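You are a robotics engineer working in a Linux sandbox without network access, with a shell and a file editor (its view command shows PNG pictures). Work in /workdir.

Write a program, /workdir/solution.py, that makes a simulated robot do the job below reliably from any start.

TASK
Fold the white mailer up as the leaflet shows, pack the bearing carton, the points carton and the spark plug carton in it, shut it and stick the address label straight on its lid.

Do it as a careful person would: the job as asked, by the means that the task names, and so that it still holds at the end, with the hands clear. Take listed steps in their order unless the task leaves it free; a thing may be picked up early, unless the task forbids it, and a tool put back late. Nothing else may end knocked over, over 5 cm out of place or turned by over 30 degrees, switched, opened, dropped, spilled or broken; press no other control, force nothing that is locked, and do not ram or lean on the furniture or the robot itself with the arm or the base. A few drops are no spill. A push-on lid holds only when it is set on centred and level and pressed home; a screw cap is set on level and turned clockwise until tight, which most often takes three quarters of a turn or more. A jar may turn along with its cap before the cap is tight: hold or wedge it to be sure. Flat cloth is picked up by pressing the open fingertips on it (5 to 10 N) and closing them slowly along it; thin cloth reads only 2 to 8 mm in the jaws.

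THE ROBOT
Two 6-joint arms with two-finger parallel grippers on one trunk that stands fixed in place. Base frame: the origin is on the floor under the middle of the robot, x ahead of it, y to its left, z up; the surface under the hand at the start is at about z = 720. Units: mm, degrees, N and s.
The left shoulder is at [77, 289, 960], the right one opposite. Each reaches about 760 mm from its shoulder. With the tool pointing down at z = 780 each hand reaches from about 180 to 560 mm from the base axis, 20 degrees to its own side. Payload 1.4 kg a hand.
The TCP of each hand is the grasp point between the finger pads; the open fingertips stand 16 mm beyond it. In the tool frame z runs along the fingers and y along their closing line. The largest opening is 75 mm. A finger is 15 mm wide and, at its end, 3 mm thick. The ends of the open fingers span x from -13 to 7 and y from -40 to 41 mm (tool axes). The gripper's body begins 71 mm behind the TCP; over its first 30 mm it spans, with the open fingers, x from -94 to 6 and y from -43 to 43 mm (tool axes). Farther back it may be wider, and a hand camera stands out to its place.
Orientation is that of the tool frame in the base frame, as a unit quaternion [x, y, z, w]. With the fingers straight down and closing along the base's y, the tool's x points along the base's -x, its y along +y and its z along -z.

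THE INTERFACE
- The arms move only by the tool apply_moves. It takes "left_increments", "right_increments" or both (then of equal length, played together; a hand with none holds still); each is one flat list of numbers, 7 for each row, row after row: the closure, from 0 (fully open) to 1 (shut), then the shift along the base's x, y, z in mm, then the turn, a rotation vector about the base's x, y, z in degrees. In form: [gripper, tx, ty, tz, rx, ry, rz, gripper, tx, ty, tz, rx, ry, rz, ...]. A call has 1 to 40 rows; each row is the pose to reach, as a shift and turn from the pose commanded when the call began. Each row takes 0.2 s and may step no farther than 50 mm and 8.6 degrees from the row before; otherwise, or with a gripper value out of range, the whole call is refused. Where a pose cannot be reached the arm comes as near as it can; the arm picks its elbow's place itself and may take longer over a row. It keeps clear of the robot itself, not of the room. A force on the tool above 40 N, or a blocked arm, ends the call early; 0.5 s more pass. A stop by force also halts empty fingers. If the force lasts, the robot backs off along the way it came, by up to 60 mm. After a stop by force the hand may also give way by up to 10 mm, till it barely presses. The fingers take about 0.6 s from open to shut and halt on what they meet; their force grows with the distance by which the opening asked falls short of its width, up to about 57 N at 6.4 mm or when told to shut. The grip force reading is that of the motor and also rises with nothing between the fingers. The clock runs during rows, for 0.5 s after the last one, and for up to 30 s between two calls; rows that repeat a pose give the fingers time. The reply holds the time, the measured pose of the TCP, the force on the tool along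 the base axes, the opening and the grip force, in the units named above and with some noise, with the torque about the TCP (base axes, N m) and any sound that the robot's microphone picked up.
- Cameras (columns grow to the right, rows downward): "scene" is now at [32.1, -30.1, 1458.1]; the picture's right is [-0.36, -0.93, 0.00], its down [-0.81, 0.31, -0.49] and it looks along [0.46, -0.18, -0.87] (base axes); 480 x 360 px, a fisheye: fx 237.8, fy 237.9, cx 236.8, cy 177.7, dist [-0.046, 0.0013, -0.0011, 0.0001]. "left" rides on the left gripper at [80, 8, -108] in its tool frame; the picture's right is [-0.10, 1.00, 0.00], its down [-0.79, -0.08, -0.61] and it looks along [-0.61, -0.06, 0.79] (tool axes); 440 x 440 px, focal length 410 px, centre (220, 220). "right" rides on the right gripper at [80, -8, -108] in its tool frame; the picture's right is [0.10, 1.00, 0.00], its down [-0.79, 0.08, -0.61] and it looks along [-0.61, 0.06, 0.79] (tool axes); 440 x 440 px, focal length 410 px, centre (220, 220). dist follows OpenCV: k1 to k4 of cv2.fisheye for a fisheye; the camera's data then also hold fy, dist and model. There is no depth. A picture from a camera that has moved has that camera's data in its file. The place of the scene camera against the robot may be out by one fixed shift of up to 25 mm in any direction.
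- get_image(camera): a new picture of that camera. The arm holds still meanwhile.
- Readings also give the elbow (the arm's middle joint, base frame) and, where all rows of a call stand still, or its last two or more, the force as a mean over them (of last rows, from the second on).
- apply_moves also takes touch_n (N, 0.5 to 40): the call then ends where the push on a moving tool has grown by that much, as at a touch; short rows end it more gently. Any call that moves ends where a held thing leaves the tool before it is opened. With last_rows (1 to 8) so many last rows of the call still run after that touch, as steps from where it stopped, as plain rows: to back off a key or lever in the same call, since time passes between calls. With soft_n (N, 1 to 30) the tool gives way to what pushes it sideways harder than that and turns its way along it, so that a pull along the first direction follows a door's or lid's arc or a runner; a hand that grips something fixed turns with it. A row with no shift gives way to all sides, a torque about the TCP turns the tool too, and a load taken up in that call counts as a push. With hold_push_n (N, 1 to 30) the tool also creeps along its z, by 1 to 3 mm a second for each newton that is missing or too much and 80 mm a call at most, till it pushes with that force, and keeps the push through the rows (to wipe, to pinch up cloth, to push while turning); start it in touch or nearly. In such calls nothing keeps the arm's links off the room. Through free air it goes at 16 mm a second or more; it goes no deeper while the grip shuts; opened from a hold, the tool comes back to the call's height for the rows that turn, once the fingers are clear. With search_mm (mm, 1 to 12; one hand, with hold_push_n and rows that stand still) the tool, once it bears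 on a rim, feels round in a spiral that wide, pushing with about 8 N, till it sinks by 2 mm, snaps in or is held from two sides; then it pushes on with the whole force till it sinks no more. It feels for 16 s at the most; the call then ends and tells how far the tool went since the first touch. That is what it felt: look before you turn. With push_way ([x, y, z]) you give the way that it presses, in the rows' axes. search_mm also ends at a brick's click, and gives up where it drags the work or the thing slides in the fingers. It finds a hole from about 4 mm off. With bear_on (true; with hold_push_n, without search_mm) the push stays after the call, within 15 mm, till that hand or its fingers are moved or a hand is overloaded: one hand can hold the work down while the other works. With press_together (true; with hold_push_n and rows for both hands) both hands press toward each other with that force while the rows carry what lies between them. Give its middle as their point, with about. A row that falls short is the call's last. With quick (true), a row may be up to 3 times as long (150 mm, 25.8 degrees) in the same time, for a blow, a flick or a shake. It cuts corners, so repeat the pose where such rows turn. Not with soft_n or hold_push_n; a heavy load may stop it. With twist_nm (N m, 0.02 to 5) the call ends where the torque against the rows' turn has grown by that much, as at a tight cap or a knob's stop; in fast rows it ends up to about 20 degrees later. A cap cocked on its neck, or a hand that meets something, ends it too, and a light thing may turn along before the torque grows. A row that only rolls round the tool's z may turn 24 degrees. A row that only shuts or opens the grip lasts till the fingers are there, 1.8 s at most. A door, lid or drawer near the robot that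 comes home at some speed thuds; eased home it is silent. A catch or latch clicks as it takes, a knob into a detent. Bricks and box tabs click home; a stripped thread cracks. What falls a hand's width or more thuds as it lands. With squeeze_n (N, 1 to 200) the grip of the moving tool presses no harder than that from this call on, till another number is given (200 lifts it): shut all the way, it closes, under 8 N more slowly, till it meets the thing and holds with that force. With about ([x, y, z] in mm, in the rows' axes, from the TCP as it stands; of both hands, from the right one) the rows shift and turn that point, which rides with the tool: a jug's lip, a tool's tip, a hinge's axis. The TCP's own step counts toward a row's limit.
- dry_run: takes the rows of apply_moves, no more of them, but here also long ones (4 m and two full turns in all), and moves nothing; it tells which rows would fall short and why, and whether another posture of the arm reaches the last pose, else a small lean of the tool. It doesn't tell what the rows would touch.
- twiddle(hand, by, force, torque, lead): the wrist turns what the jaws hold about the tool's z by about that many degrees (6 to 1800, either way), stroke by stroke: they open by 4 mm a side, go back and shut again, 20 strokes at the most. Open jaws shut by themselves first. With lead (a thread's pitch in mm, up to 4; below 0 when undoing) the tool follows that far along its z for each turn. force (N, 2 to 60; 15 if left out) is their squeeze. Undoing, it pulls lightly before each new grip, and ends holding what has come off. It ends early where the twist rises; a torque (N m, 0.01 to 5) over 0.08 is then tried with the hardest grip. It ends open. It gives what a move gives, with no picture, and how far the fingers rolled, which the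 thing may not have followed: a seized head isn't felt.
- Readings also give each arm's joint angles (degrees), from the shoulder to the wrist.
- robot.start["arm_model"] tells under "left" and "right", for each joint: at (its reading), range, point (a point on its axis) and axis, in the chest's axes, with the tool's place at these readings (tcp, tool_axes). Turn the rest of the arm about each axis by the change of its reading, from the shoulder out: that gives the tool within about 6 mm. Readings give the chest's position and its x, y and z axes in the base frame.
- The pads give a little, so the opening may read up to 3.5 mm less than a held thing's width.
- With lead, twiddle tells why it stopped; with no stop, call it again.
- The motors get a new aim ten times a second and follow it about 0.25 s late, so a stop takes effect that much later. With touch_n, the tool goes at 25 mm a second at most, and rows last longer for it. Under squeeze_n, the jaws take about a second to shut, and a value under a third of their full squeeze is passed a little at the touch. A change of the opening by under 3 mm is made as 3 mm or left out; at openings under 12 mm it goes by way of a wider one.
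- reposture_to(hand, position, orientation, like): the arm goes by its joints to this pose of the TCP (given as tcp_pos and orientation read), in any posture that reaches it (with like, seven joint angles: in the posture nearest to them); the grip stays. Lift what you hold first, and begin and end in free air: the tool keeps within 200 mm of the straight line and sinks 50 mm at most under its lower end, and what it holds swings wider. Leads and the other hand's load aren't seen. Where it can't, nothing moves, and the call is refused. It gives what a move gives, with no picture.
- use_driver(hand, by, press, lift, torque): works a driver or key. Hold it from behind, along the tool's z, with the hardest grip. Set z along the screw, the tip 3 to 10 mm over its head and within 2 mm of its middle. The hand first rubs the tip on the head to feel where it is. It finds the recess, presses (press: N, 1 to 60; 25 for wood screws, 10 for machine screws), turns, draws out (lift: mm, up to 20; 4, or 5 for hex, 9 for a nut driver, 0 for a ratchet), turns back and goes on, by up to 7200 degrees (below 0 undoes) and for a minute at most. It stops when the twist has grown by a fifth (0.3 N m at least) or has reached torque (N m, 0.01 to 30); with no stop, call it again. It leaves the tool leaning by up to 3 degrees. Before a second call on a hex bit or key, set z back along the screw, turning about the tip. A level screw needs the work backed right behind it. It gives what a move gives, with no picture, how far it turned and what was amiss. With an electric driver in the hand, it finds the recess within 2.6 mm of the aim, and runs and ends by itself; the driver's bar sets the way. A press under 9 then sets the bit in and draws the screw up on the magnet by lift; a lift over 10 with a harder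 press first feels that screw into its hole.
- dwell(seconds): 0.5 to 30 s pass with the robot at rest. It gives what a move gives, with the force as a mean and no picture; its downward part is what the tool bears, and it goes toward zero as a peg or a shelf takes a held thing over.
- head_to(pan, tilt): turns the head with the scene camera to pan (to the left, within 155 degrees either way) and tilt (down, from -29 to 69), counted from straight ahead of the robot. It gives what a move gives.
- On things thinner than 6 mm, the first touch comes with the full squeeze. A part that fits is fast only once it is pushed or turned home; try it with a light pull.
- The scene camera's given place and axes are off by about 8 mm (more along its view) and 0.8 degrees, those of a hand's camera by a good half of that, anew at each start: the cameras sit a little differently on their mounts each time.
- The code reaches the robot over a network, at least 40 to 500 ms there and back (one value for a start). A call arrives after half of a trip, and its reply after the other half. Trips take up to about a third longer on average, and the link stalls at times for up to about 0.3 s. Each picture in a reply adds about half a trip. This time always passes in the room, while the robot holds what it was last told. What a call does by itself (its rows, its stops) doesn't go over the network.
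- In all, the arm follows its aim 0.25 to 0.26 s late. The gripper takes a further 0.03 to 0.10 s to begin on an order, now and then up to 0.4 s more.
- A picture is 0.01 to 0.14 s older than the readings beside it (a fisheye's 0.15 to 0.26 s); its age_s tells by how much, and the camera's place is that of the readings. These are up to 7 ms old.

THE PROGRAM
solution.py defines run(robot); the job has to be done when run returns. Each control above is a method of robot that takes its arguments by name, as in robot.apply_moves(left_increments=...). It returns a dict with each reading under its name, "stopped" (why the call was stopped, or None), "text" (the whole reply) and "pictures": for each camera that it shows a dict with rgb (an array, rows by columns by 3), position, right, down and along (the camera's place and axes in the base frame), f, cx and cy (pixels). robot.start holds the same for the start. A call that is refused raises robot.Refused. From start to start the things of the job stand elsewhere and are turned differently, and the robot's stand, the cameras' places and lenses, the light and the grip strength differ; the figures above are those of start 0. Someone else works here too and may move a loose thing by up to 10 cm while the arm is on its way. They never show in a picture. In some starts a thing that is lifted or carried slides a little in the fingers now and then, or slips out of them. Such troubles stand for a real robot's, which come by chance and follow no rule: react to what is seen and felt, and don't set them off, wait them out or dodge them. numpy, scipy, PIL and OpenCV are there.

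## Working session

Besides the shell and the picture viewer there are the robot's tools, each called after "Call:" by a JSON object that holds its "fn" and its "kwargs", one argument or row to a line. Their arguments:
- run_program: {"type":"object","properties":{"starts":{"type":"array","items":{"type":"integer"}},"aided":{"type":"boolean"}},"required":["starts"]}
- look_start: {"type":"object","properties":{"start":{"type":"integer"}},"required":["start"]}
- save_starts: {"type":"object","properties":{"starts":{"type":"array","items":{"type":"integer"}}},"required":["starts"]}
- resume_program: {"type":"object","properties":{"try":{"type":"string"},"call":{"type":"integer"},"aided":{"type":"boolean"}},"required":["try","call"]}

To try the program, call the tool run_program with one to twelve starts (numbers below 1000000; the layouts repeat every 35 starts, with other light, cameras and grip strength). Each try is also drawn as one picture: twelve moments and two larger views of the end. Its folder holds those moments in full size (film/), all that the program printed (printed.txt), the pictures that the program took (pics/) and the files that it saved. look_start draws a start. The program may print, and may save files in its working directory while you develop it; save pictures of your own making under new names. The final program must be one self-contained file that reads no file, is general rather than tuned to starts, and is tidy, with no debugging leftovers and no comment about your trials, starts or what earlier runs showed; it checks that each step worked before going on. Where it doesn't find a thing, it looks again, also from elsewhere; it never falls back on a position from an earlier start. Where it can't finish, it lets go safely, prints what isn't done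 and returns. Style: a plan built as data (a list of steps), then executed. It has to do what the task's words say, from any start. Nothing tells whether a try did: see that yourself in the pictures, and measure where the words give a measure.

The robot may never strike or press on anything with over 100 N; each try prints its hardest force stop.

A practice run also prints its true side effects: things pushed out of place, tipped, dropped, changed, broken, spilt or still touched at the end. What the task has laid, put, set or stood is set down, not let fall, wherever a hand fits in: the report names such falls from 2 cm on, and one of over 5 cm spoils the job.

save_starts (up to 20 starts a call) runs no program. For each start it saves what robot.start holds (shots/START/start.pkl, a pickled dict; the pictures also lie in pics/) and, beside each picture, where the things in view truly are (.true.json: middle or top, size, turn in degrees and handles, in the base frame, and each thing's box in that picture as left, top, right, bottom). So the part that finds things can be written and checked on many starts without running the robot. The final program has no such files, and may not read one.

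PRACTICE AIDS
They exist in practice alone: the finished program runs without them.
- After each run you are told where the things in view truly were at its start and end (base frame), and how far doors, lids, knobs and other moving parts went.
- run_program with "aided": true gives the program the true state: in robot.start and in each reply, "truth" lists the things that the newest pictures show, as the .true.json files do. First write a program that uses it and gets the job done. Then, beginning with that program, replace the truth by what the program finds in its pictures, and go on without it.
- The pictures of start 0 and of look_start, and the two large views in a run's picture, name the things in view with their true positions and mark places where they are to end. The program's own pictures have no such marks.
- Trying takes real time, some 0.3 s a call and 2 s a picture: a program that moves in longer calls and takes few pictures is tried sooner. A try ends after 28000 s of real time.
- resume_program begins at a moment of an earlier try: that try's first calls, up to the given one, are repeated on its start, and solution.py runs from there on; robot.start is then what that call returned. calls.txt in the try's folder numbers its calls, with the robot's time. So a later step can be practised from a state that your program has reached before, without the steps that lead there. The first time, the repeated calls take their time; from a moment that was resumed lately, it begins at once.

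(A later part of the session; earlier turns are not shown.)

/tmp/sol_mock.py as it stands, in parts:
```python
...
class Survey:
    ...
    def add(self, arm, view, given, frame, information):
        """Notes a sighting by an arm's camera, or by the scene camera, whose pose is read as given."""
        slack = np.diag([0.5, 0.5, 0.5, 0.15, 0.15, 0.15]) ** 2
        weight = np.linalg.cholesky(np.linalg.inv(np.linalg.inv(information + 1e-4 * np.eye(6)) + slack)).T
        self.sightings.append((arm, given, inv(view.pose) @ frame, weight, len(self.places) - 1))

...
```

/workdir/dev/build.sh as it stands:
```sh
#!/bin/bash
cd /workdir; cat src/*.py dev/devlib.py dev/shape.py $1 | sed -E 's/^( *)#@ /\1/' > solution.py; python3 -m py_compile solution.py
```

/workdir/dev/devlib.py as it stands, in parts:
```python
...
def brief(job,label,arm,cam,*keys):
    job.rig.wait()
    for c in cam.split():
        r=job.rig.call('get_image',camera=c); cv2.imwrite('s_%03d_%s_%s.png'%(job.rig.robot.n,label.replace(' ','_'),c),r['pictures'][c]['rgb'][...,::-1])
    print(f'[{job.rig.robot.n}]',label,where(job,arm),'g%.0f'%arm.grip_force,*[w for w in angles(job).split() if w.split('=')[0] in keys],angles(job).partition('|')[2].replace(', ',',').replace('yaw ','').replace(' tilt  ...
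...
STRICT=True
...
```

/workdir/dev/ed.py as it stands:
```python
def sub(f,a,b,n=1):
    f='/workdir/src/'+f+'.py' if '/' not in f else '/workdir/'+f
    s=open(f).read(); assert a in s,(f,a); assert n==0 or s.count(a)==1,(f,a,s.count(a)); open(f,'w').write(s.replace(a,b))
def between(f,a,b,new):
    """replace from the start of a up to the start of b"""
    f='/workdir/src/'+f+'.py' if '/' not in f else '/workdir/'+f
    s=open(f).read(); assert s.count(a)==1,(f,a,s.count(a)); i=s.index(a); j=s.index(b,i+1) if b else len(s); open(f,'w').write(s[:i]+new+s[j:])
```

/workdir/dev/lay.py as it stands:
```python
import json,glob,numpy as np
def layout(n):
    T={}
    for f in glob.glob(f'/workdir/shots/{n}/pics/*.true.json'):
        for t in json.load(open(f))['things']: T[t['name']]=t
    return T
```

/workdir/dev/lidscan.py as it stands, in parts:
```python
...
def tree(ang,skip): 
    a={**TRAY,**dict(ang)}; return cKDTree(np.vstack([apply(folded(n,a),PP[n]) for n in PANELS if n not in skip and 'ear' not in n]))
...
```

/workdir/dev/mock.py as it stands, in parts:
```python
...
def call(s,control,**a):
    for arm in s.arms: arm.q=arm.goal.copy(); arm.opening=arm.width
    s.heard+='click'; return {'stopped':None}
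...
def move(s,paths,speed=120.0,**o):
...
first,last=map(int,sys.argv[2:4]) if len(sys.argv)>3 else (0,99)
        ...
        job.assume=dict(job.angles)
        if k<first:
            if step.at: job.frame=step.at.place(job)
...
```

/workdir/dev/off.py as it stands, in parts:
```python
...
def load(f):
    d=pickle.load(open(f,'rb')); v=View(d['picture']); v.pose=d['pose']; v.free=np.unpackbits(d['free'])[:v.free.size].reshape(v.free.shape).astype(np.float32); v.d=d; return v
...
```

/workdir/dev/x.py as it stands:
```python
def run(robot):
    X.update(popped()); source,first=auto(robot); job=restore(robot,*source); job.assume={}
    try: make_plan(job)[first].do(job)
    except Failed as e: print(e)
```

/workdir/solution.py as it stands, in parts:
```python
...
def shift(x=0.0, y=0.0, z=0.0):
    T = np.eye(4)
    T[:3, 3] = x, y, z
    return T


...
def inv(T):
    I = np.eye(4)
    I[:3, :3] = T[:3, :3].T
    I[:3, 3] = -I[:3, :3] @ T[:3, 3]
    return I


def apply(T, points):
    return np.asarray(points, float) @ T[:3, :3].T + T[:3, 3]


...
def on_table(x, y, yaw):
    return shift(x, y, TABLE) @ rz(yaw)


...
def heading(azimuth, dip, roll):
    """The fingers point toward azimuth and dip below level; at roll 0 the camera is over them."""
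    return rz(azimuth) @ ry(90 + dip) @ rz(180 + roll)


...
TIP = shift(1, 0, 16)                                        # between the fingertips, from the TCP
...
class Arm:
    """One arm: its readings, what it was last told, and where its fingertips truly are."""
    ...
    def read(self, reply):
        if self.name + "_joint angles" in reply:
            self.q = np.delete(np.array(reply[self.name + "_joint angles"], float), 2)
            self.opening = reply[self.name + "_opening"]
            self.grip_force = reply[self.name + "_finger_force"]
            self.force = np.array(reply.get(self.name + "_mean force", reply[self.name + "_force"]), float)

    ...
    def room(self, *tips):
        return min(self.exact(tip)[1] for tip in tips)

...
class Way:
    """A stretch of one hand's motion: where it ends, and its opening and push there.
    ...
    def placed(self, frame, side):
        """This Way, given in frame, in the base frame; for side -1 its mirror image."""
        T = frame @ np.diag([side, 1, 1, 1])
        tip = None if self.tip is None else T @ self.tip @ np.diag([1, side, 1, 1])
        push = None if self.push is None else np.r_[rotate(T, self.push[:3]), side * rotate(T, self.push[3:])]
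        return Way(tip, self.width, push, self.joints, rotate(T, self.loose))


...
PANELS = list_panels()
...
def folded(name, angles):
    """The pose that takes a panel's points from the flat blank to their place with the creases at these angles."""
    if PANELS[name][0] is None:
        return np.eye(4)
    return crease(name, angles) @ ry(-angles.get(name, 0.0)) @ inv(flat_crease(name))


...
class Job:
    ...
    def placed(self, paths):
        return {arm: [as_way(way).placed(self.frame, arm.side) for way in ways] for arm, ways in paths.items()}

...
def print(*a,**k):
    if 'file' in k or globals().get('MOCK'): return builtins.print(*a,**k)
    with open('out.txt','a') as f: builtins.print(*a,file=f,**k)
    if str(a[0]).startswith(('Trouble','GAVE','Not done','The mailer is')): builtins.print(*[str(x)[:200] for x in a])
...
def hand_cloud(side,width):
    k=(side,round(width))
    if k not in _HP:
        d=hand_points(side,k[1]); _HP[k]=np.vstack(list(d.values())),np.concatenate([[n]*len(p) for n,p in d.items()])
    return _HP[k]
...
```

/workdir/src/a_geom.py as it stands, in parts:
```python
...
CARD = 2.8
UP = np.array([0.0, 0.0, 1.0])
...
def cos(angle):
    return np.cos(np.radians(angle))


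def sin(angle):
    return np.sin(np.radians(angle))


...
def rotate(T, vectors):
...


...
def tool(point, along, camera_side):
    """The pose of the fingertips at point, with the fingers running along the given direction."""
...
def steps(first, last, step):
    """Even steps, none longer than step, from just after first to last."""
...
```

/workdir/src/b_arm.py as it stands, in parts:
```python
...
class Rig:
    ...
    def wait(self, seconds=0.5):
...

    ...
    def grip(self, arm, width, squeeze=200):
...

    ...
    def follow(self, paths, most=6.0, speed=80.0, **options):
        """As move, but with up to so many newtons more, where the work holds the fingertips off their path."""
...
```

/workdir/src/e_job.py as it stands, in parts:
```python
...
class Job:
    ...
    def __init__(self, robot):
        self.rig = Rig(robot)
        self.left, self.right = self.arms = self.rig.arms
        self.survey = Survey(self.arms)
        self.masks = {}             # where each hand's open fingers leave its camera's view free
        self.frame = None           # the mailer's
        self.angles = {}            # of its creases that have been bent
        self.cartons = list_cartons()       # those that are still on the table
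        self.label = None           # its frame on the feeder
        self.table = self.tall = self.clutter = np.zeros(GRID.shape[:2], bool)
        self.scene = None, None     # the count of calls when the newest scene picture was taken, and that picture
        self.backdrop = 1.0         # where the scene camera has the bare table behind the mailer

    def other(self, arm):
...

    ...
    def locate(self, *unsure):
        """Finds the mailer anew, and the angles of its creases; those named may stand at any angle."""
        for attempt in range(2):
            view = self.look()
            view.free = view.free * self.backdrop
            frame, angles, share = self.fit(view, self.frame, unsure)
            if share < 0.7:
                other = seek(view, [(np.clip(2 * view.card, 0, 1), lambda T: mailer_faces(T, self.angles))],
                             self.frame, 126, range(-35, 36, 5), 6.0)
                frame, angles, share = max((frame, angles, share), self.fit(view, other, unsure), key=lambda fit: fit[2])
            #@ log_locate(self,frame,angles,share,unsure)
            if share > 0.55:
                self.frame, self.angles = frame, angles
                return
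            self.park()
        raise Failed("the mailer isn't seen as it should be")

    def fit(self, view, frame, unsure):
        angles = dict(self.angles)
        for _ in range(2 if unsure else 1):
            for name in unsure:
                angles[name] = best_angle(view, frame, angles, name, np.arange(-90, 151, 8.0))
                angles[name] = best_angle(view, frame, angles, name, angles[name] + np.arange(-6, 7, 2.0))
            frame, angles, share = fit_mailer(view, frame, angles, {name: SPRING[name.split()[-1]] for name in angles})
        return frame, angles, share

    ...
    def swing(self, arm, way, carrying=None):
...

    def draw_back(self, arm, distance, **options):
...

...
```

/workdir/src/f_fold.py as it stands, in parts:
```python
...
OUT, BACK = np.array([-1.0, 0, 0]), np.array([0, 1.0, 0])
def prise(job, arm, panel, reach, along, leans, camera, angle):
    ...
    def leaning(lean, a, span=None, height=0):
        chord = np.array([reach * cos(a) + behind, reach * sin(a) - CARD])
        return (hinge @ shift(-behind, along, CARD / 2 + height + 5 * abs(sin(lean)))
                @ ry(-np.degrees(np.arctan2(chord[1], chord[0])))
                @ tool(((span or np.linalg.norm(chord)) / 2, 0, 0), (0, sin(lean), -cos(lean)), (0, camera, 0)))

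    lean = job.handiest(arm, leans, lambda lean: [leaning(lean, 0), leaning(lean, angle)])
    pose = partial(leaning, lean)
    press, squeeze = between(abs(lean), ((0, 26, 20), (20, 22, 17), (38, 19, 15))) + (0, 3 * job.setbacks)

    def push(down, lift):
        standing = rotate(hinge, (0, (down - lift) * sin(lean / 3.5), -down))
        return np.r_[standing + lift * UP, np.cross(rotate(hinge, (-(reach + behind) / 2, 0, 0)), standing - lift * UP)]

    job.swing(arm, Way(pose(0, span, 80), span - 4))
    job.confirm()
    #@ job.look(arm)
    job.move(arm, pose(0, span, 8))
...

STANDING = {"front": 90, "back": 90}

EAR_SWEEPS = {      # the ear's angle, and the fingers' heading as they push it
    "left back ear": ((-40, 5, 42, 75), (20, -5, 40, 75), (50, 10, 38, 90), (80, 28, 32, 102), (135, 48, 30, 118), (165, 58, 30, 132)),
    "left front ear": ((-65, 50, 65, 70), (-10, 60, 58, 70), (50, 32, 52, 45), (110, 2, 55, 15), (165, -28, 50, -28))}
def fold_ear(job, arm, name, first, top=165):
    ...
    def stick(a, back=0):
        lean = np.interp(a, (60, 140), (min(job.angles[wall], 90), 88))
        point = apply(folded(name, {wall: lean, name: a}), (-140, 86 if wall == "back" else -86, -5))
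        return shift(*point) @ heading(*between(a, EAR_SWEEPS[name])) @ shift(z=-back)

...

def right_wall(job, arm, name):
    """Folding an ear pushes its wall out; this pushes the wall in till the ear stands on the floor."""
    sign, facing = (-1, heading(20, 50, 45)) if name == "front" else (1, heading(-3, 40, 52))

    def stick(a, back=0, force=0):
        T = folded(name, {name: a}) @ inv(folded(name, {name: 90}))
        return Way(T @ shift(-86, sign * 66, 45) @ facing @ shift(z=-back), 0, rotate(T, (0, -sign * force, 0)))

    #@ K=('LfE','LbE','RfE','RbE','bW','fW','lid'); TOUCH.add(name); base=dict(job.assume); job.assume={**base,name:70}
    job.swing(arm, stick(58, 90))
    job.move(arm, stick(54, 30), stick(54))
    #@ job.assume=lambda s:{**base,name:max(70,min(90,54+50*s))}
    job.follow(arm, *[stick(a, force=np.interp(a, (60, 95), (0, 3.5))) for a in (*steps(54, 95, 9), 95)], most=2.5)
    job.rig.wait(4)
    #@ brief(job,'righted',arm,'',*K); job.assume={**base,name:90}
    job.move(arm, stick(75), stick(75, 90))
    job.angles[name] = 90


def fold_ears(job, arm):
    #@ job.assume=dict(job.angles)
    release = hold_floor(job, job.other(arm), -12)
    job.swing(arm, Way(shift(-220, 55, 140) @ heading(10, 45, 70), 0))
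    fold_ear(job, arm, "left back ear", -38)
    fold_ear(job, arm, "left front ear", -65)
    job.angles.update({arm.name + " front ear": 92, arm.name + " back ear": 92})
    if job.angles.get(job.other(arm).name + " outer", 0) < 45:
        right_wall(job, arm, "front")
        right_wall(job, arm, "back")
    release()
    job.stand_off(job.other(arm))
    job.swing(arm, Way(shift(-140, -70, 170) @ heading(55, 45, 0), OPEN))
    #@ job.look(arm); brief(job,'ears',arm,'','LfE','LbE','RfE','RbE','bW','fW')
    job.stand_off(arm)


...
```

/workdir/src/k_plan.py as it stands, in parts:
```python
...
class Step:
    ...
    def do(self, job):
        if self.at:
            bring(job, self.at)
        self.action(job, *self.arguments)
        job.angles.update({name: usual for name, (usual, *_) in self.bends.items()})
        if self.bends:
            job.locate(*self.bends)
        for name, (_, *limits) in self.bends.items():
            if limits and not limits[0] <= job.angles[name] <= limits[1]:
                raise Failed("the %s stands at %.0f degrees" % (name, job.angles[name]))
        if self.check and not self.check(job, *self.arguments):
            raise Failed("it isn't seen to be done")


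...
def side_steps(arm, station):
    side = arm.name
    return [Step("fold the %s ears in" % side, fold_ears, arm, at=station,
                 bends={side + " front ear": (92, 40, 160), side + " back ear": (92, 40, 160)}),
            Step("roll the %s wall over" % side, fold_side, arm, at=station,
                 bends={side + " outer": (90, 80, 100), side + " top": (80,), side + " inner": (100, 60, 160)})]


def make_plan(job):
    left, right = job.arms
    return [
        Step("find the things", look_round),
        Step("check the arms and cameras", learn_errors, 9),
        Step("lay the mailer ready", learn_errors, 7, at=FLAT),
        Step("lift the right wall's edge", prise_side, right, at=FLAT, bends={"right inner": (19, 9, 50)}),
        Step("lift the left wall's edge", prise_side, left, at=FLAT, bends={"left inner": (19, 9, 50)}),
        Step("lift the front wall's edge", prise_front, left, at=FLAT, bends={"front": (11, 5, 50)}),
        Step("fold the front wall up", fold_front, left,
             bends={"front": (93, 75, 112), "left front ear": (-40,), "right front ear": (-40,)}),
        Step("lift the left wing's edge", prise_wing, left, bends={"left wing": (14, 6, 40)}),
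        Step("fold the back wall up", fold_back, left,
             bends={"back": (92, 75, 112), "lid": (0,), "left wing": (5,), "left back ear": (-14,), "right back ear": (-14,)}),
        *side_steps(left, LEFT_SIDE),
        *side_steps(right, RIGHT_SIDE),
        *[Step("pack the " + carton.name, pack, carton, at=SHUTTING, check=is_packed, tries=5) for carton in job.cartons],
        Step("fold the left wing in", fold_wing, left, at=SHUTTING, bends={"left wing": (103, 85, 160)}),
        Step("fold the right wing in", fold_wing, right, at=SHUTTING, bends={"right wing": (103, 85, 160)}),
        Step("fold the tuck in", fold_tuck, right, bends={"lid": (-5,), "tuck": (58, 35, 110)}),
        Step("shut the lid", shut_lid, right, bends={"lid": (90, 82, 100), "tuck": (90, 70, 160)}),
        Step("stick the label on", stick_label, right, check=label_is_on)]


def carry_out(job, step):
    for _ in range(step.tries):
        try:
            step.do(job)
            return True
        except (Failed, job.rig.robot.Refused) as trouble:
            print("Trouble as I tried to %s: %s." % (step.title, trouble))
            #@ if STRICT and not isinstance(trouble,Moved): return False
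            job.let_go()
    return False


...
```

```bash
cd /workdir/dev; python3 - <<'EOF'
from ed import *
sub('f_fold','between(abs(lean), ((0, 26, 20), (20, 22, 17), (38, 19, 15))) + (0, 3 * job.setbacks)','between(abs(lean), ((0, 26, 20), (20, 22, 17), (38, 19, 15)))\n    squeeze += 3 * job.setbacks')
sub('e_job','''        self.backdrop = 1.0         #''','''        self.setbacks = 0           # how often the present step has failed
        self.backdrop = 1.0         #''')
sub('e_job','if share < 0.7:\n                other','if share < 0.92:\n                frame, angles, share = self.fit(view, frame, unsure, angles)\n            if share < 0.85:\n                other')
sub('e_job','''    def fit(self, view, frame, unsure):
        angles = dict(self.angles)''','''    def fit(self, view, frame, unsure, angles=None):
        angles = dict(angles or self.angles)''')
sub('k_plan','''    for _ in range(step.tries):
        try:''','''    for job.setbacks in range(step.tries):
        try:''')
sub('k_plan','''        if self.bends:
            job.locate(*self.bends)''','''        if self.at or self.bends:
            job.locate(*self.bends)''')
sub('k_plan',', bends={"right inner": (19, 9, 50)}','')
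sub('k_plan',', bends={"left inner": (19, 9, 50)}','')
sub('k_plan',', bends={"front": (11, 5, 50)}','')
sub('k_plan','left, bends={"left wing": (14, 6, 40)})','left)')
sub('k_plan','"front": (93, 75, 112)','"front": (84, 70, 100)')
sub('k_plan','"back": (92, 75, 112)','"back": (85, 70, 100)')
sub('k_plan','''bends={side + " front ear": (92, 40, 160), side + " back ear": (92, 40, 160)}''','''bends={"front": (90, 80, 100), "back": (90, 80, 100)}''')
sub('k_plan',"            #@ if STRICT and not isinstance(trouble,Moved): return False\n","            #@ if STRICT and not isinstance(trouble,Moved) and 'slipped' not in str(trouble): return False\n")
EOF
sed -i 's/        if k<first:/        if k<first:\n            job.angles.update({3:{"right inner":19},4:{"left inner":19},5:{"front":11},7:{"left wing":14},9:{"left front ear":92,"left back ear":92},11:{"right front ear":92,"right back ear":92}}.get(k,{}))/' mock.py
sed -i 's/for arm in s.arms: arm.q=arm.goal.copy(); arm.opening=arm.width/for arm in s.arms: arm.q=arm.goal.copy(); arm.opening=arm.width or (60 if any(f.name=="prise" for f in __import__("traceback").extract_stack()) else 0)/' mock.py
cd ..; echo 'def run(robot): go(robot)' > dev/x.py; dev/build.sh dev/x.py; V=2 python3 -u dev/mock.py 18 6 9 2>&1 | cut -c1-210
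```

```text
#### layout 18 [(416, 20, -90), (415, 10, -90), (395, 60, -88), (440, 0, -90)]
  == 6 fold the front wall up
    do2167/fold_fron1643: [l front:f1@-0 4] [l DECK 0]
    do2167/fold_fron1645: [l front:f2@-0 -1]
  == 7 lift the left wing's edge
  == 8 fold the back wall up
    fold_back1691/hold_down1609: [r front:plate@81 4]
    fold_back1704: [l left wing:plate@73 4] [l left wing:f1@41 -1]
    do2167/fold_back1706: [l left wing:f1@59 -1]
    fold_back1710: [l left wing:f1@26 -1] [l left wing:f2@27 -1]
    fold_back1712/<lambda>1611: [r front:plate@81 4]
    fold_back1714: [l left wing:f2@34 -1] [l left wing:f1@27 -1]
    do2167/fold_back1724: [r back:f1@-0 -1]
    do2167/fold_back1727: [l left wing:f2@43 -1] [l left wing:f1@43 -1]
    do2167/fold_back1735: [l left wing:f2@27 -1]
    do2167/fold_back1737: [l left wing:f1@25 -1]
    do2167/fold_back1739: [l left wing:f1@34 -1]
  == 9 fold the left ears in
    fold_ears1798/fold_ear1762: [l left back ear:f1@30 3]
    fold_ear1765: [l left back ear:f1@27 -1]
    fold_ear1765: [l left back ear:f2@24 -1]
    fold_ears1799/fold_ear1762: [l left front ear:f1@25 -1]
    fold_ear1765: [l left front ear:f2@20 -1]
    fold_ear1765: [l left front ear:f2@23 -1]
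    fold_ear1765: [l left front ear:f2@21 1]
    fold_ear1765: [l left inner:plate@73 4]
    fold_ear1765: [l left inner:plate@73 4]
    fold_ears1799/fold_ear1770: [l left inner:plate@73 4]
    right_wal1784: [l DECK 0]
    fold_ears1802/right_wal1785: [l DECK 0] lean left 8
    right_wal1787: [l DECK 0]
    fold_ears1803/right_wal1785: [l table -13] lean left 15
    right_wal1787: [l table -12] [l left wing:f1@35 4] lean left 7
    fold_ears1803/right_wal1790: [l left wing:f2@35 -0] [l left wing:f1@35 4] [l table 2]
  FAILED 9 fold the left ears in the left hand can't reach [346. 160. 890.] [('fold_ears', 1806), ('swing', 1195), ('swing_to', 1155)]
    let_go1215/<lambda>1212:  lean left 7
   12 s
```

```bash
cd /workdir; grep -n "def " dev/shape.py; sed -n '/^def clearances/,/^def [a-z]/p' dev/shape.py | head -40 | cut -c1-220
```

```text
2:def _hullpts(v,step=4):
9:def _box(x,y,z): return [(a,b,c) for a in x for b in y for c in z]
10:def _cyl(c,r,z): return [(c[0]+r*cos(a),c[1]+r*sin(a),h) for a in range(0,360,30) for h in z]
15:def hand_points(side,width):
20:def hand_cloud(side,width):
25:def hand_gap(Ta,wa,Tb,wb):
28:def _panelpts(name,step=3):
34:def wrist_cloud(side,q):
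39:def clearances(side,tip,width,ang,B,skip=(),near=12):
def clearances(side,tip,width,ang,B,skip=(),near=12):
    """hand (tip pose in the base frame) against panels, table, deck"""
    if not _PP: _PP.update({n:_panelpts(n) for n in PANELS})
    p,names=hand_cloud(side,width); p=apply(tip@inv(TIP),p); wc=wrist_cloud(side,joints_for(side,tip@inv(TIP))[0]); p=np.vstack([p,wc]); names=np.r_[names,['wrist']*len(wc)]; tree=cKDTree(apply(inv(B),p)); out=[]
    for n in PANELS:
        if n in skip: continue
        d,i=tree.query(apply(folded(n,ang),_PP[n]),distance_upper_bound=near+2); j=d.argmin()
        if d[j]<near:
            along=-apply(inv(tip),p[i[j]])[2]
            if not(along<20 and (abs(folded(n,ang)[2,2])>0.999 or n in TOUCH)): out.append('%s:%s@%.0f=%.0f'%(n,names[i[j]],along,d[j]-1.4))
    body=p[apply(inv(tip),p)[:,2]<-30]
    if body[:,2].min()<TABLE+near: out.append('table=%.0f'%(body[:,2].min()-TABLE))
    q,room=joints_for(side,tip@inv(TIP)); P=chain(side,q)[1]
    if room<10: out.append('ROOM=%.0f q=%s'%(room,q.round()))
    if (P[4][0]<205 and P[4][2]<975) or ((p[:,0]<165)&(p[:,2]>800)&(p[:,2]<920)).any(): out.append('DECK')
    return out
```

```bash
cd /workdir; cat > dev/pose.py <<'EOF'
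"""search hand headings: best(job-like frames, point, angles, touch)"""
import sys,os,pickle,numpy as np
os.makedirs('/tmp/mock',exist_ok=True); os.chdir('/tmp/mock')
G={'__name__':'sol'}; exec(compile(open('/workdir/solution.py').read(),'solution.py','exec'),G); globals().update({k:v for k,v in G.items() if not k.startswith('__') and k!='print'}); G['MOCK']=True
st=pickle.load(open('/workdir/shots/18/start.pkl','rb')); ARM={1:Arm('left',st),-1:Arm('right',st)}
def gaps(side,local,width,ang,B,skip=(),free=18):
    """least gap of the hand (beyond `free` mm from the tip) to panels and table, and what"""
    if not G['_PP']: G['_PP'].update({n:G['_panelpts'](n) for n in PANELS})
    p,names=hand_cloud(1,width); p=apply(inv(TIP),p); keep=p[:,2]<-free; d=-p[keep,2]; p=apply(local,p[keep]); tree=cKDTree(p); out=[(p[:,2].min(),'table')]
    for n in PANELS:
        if n not in skip:
            e,i=tree.query(apply(folded(n,ang),G['_PP'][n]),distance_upper_bound=40); j=e.argmin()
            if e[j]<40: out.append((e[j]-1.4,'%s@%.0f'%(n,d[i[j]])))
    return min(out)
def rooms(side,locals_,frames): return min(ARM[side].room(Way(L).placed(B,side).tip) for L in locals_ for B in frames)
def best(side,point,ang,frames,az,dip,roll,width=0,skip=(),n=4,back=(0,),cap=10,free=18):
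    R=[]
    for h in product(az,dip,roll):
        Ls=[shift(*point)@heading(*h)@shift(z=-b) for b in back]; r=rooms(side,Ls,frames)
        if r>0:
            g=min(gaps(side,L,width,ang,frames[0],skip,free) for L in Ls); R.append((min(r*.7,g[0],cap)+.02*(r+g[0]),h,round(r),round(g[0]),g[1]))
    R.sort(reverse=True); return [x[1:] for x in R[:n]]
LS=[on_table(415,-20,-92),on_table(400,20,-90),on_table(415,130,-80)]
EOF
cat > dev/t.py <<'EOF'
from pose import *
for name,sign,x in (('back',1,-90),('front',-1,-70)):
  for a,w in ((54,66),(70,70),(92,92)):
    T=folded(name,{name:a})@inv(folded(name,{name:90})); p=apply(T,(x,sign*66,45))
    ang={'front':90,'back':90,'left inner':19,'left front ear':92,'left back ear':92,'left wing':3,name:w}
    print(name,a,p.round(),best(1,p,ang,LS,range(-30,21,10) if sign>0 else range(10,91,20),range(10,71,10),range(0,181,30),n=3,back=(0,60) if a==54 else (0,)))
EOF
cd dev; time python3 t.py
```

```text
back 54 [-90.  91.  34.] [((-10, 40, 0), 20, 2, 'left back ear@19'), ((20, 20, 90), 19, 2, 'left back ear@19'), ((0, 20, 90), 12, 0, 'left wing@73')]
back 70 [-90.  81.  41.] [((0, 10, 90), 7, 4, 'table'), ((20, 20, 90), 22, 2, 'left back ear@19'), ((-20, 40, 0), 4, 1, 'left wing@41')]
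back 92 [-90.  64.  45.] [((-10, 20, 90), 10, 5, 'back@19'), ((-10, 40, 60), 26, 4, 'back@20'), ((-10, 40, 30), 34, 4, 'left back ear@20')]
front 54 [-70. -91.  34.] [((90, 60, 120), 2, 1, 'front@18'), ((10, 70, 180), 35, 0, 'front@23'), ((30, 70, 120), 9, 0, 'front@20')]
front 70 [-70. -81.  41.] [((90, 50, 120), 7, 3, 'front@19'), ((70, 40, 180), 5, 3, 'front@19'), ((90, 50, 150), 4, 3, 'front@18')]
front 92 [-70. -64.  45.] [((90, 50, 120), 12, 7, 'front@18'), ((90, 50, 150), 12, 7, 'front@18'), ((90, 40, 150), 8, 10, 'front@18')]
real	0m10.318s
user	0m10.475s
sys	0m0.044s
```

```bash
cd /workdir/dev; python3 - <<'EOF'
from ed import *
between('f_fold','def right_wall(','def fold_ears(','''WALL_GRIPS = {      # on the flat blank: the grip, and the push that it takes there to hold the wall upright
    "front": (tool((-55, -100, CARD / 2), (sin(22), cos(22), 0), OUT), 4.0),
    "back": (tool((-90, 184, CARD / 2), (cos(22), -sin(22), 0), -BACK), 1.8)}


def set_wall(job, arm, name, first, last):
    """Takes the front wall by its top, or the back wall by the lid's wing, and turns it from about first to last."""
    grasp, force = WALL_GRIPS[name]
    pose = lambda a, back=0: folded(name, {name: a}) @ grasp @ shift(z=-back)
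    #@ K=('LfE','LbE','RfE','RbE','bW','fW','lid','Llidwing'); TOUCH.add(name); base=dict(job.assume); job.assume={**base,name:first}
    job.swing(arm, Way(pose(first, 75), 70))
    job.move(arm, pose(first))
    job.rig.grip(arm, 0, 20)
    #@ brief(job,'gripped',arm,'',*K); job.assume=lambda s:{**base,name:first+s*(last-first)}
    job.follow(arm, *[Way(pose(a), push=rotate(folded(name, {name: a}), np.interp(a, (76, 94), (0, force)) * UP))
                      for a in (*steps(first, last, 6), last)], most=force / 2)
    job.rig.wait(4)
    #@ brief(job,'righted',arm,'',*K); job.assume={**base,name:min(last,90)}
    job.angles[name] = min(last, 90)
    job.move(arm, Way(pose(job.angles[name]), push=(0, 0, 0)))
    job.rig.grip(arm, 40)
    job.draw_back(arm, 75)


''')
sub('f_fold','''        right_wall(job, arm, "front")
        right_wall(job, arm, "back")
''','''        for name in STANDING:       # folding an ear pushes its wall out
            set_wall(job, arm, name, 76, 94)
''')
sub('f_fold','''    if job.angles.get(job.other(arm).name + " outer", 0) < 45:
''','''    if free:
''')
sub('f_fold','''    job.swing(arm, Way(shift(-220, 55, 140)''','''    free = job.angles.get(job.other(arm).name + " outer", 0) < 45
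    for name in STANDING:
        if free and job.angles[name] > 90:      # the ear's corner would drag on the floor
            set_wall(job, arm, name, job.angles[name], 80)
    job.swing(arm, Way(shift(-220, 55, 140)''')
sub('f_fold','86 if wall == "back" else -86','90 if wall == "back" else -90')
sub('f_fold','shift(-140, -70, 170) @ heading(55, 45, 0)','shift(-150, -50, 150) @ heading(*INSPECT)')
sub('f_fold','STANDING = {','INSPECT=(35,45,0)\nSTANDING = {')
EOF
cat > t.py <<'EOF'
from pose import *
for side,F in ((1,LS),(-1,[on_table(395,y,-88) for y in (0,60,200)])):
  for p in ((-140,-70,170),(-150,-30,150),(-130,-30,130),(-170,0,130)):
    print(side,p,[(h,round(rooms(side,[shift(*p)@heading(*h)],F))) for h in ((55,45,0),(35,45,0),(20,45,0),(0,45,0),(0,35,0),(20,30,0),(0,70,90),(0,70,180),(30,70,90),(30,90,180))])
EOF
cd ..; dev/build.sh dev/x.py; python3 dev/t.py | sed 's/, /,/g';  V=2 python3 -u dev/mock.py 18 9 9 2>&1 | cut -c1-210
```

```text
1 (-140,-70,170) [((55,45,0),-55),((35,45,0),-27),((20,45,0),-4),((0,45,0),26),((0,35,0),31),((20,30,0),-7),((0,70,90),34),((0,70,180),34),((30,70,90),44),((30,90,180),24)]
1 (-150,-30,150) [((55,45,0),-50),((35,45,0),-23),((20,45,0),-1),((0,45,0),29),((0,35,0),32),((20,30,0),-4),((0,70,90),35),((0,70,180),37),((30,70,90),48),((30,90,180),25)]
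1 (-130,-30,130) [((55,45,0),-54),((35,45,0),-27),((20,45,0),-6),((0,45,0),24),((0,35,0),27),((20,30,0),-11),((0,70,90),39),((0,70,180),42),((30,70,90),50),((30,90,180),27)]
1 (-170,0,130) [((55,45,0),-45),((35,45,0),-18),((20,45,0),4),((0,45,0),33),((0,35,0),30),((20,30,0),2),((0,70,90),34),((0,70,180),35),((30,70,90),49),((30,90,180),26)]
-1 (-140,-70,170) [((55,45,0),-59),((35,45,0),-58),((20,45,0),-41),((0,45,0),-15),((0,35,0),-19),((20,30,0),-46),((0,70,90),35),((0,70,180),35),((30,70,90),44),((30,90,180),1)]
-1 (-150,-30,150) [((55,45,0),-59),((35,45,0),-53),((20,45,0),-36),((0,45,0),-10),((0,35,0),-14),((20,30,0),-42),((0,70,90),34),((0,70,180),35),((30,70,90),48),((30,90,180),-15)]
-1 (-130,-30,130) [((55,45,0),-62),((35,45,0),-55),((20,45,0),-38),((0,45,0),-13),((0,35,0),-17),((20,30,0),-44),((0,70,90),37),((0,70,180),37),((30,70,90),46),((30,90,180),-15)]
-1 (-170,0,130) [((55,45,0),-54),((35,45,0),-48),((20,45,0),-31),((0,45,0),-5),((0,35,0),-8),((20,30,0),-38),((0,70,90),34),((0,70,180),36),((30,70,90),49),((30,90,180),-15)]
#### layout 18 [(416, 20, -90), (415, 10, -90), (395, 60, -88), (440, 0, -90)]
  == 9 fold the left ears in
    fold_ears1808/fold_ear1763: [l left back ear:f1@29 3]
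    fold_ear1766: [l left back ear:f1@26 0]
    fold_ears1809/fold_ear1763: [l left front ear:f2@23 -1]
    fold_ear1766: [l left front ear:f2@24 -1] [l left front ear:f1@21 -1]
    fold_ears1813/set_wall1787: true 13 f1/plate
    set_wall1790: true 7 plate/plate
    fold_ears1813/set_wall1795: true 9 f1/plate
    fold_ears1813/set_wall1797: true 6 f1/plate
    set_wall1790: [l lid:f1@-0 -1] [l left wing:f2@11 -1] [l lid:f2@-0 -1] [l left wing:f1@23 -1]
    fold_ears1813/set_wall1795: [l lid:f1@6 0] [l left wing:f1@22 -1] [l lid:f2@1 -1]
   6 s
```

```bash
cd /workdir/dev; python3 - <<'EOF'
from ed import *
sub('f_fold','shift(-150, -50, 150) @ heading(*INSPECT)','shift(-130, -70, 145) @ heading(0, 70, 90)')
sub('f_fold','INSPECT=(35,45,0)\n','')
sub('f_fold','tool((-55, -100, CARD / 2)','tool((-68, -100, CARD / 2)')
EOF
cat > t.py <<'EOF'
from pose import *
name='left front ear'
for e in (-40,):
  for a in (-65,-80):
    ang={'front':85,'back':85,name:e}
    p=apply(folded(name,{'front':85,name:a}),(-140,-90,-5))
    print(e,a,p.round(),[gaps(1,shift(*p)@heading(50,65,70)@shift(z=-b),0,ang,LS[0],free=0) for b in (0,20,40)])
    print(best(1,p,ang,LS,range(30,111,20),range(50,91,10),range(0,181,30),back=(0,30),free=0,cap=20))
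for a in (-40,-10,20):
    ang={'front':85,'back':85,name:a}
    p=apply(folded(name,ang),(-140,-90,-5))
    print(a,gaps(1,shift(*p)@heading(*between(a,EAR_SWEEPS[name])),0,ang,LS[0]),best(1,p,ang,LS,range(30,111,20),range(40,91,10),range(0,181,30),cap=20))
EOF
python3 t.py | sed 's/, /,/g; s/np.float64//g'
```

```text
-40 -65 [-111. -103.   26.] [((-0.9745426545930231),'left front ear@23'),((13.071355702314191),'left front ear@11'),((22.69964245239489),'left front ear@1')]
[((30,80,180),27,5,'left front ear@32'),((30,70,180),20,5,'left front ear@32'),((30,60,180),14,5,'left front ear@29'),((30,50,180),8,4,'left front ear@32')]
-40 -80 [-100. -105.   26.] [((0.787411033381674),'left front ear@29'),((16.296561323443694),'left front ear@23'),((27.18931742729316),'left front ear@1')]
[((30,80,180),27,10,'left front ear@38'),((30,70,180),20,9,'left front ear@38'),((30,60,180),14,9,'left front ear@35'),((110,70,150),12,8,'left front ear@26')]
-40 ((-0.17400737565107782),'left front ear@22') [((110,50,150),4,2,'left front ear@19'),((110,70,0),1,3,'left front ear@19'),((110,60,150),15,1,'left front ear@18'),((90,60,120),7,1,'left front ear@20')]
-10 ((0.8992546854587369),'left front ear@18') [((110,40,180),7,5,'left front ear@20'),((110,50,150),10,3,'left front ear@18'),((110,60,120),4,3,'left front ear@18'),((90,50,150),5,3,'left front ear@19')]
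20 ((6.530931043340837),'left front ear@19') [((50,50,60),11,9,'left front ear@19'),((50,40,90),10,8,'left front ear@18'),((30,40,60),25,6,'left front ear@18'),((70,60,90),12,6,'left front ear@26')]
```

```bash
cd /workdir; dev/build.sh dev/x.py; python3 -u dev/mock.py 0,17,21,6 6 12 2>&1 | grep -E "FAILED|lean|tight|####|cmd|true" | cut -c1-150
```

```text
#### layout 0 [(416, 20, -90), (415, 10, -90), (395, 10, -90), (440, 0, -90)]
#### layout 17 [(416, 20, -90), (415, 10, -90), (395, 10, -90), (440, 0, -90)]
#### layout 21 [(416, 20, -90), (415, 30, -88), (389, 90, -88), (440, 0, -90)]
#### layout 6 [(404, 20, -90), (409, 50, -87), (389, 140, -86), (440, 40, -90)]
```

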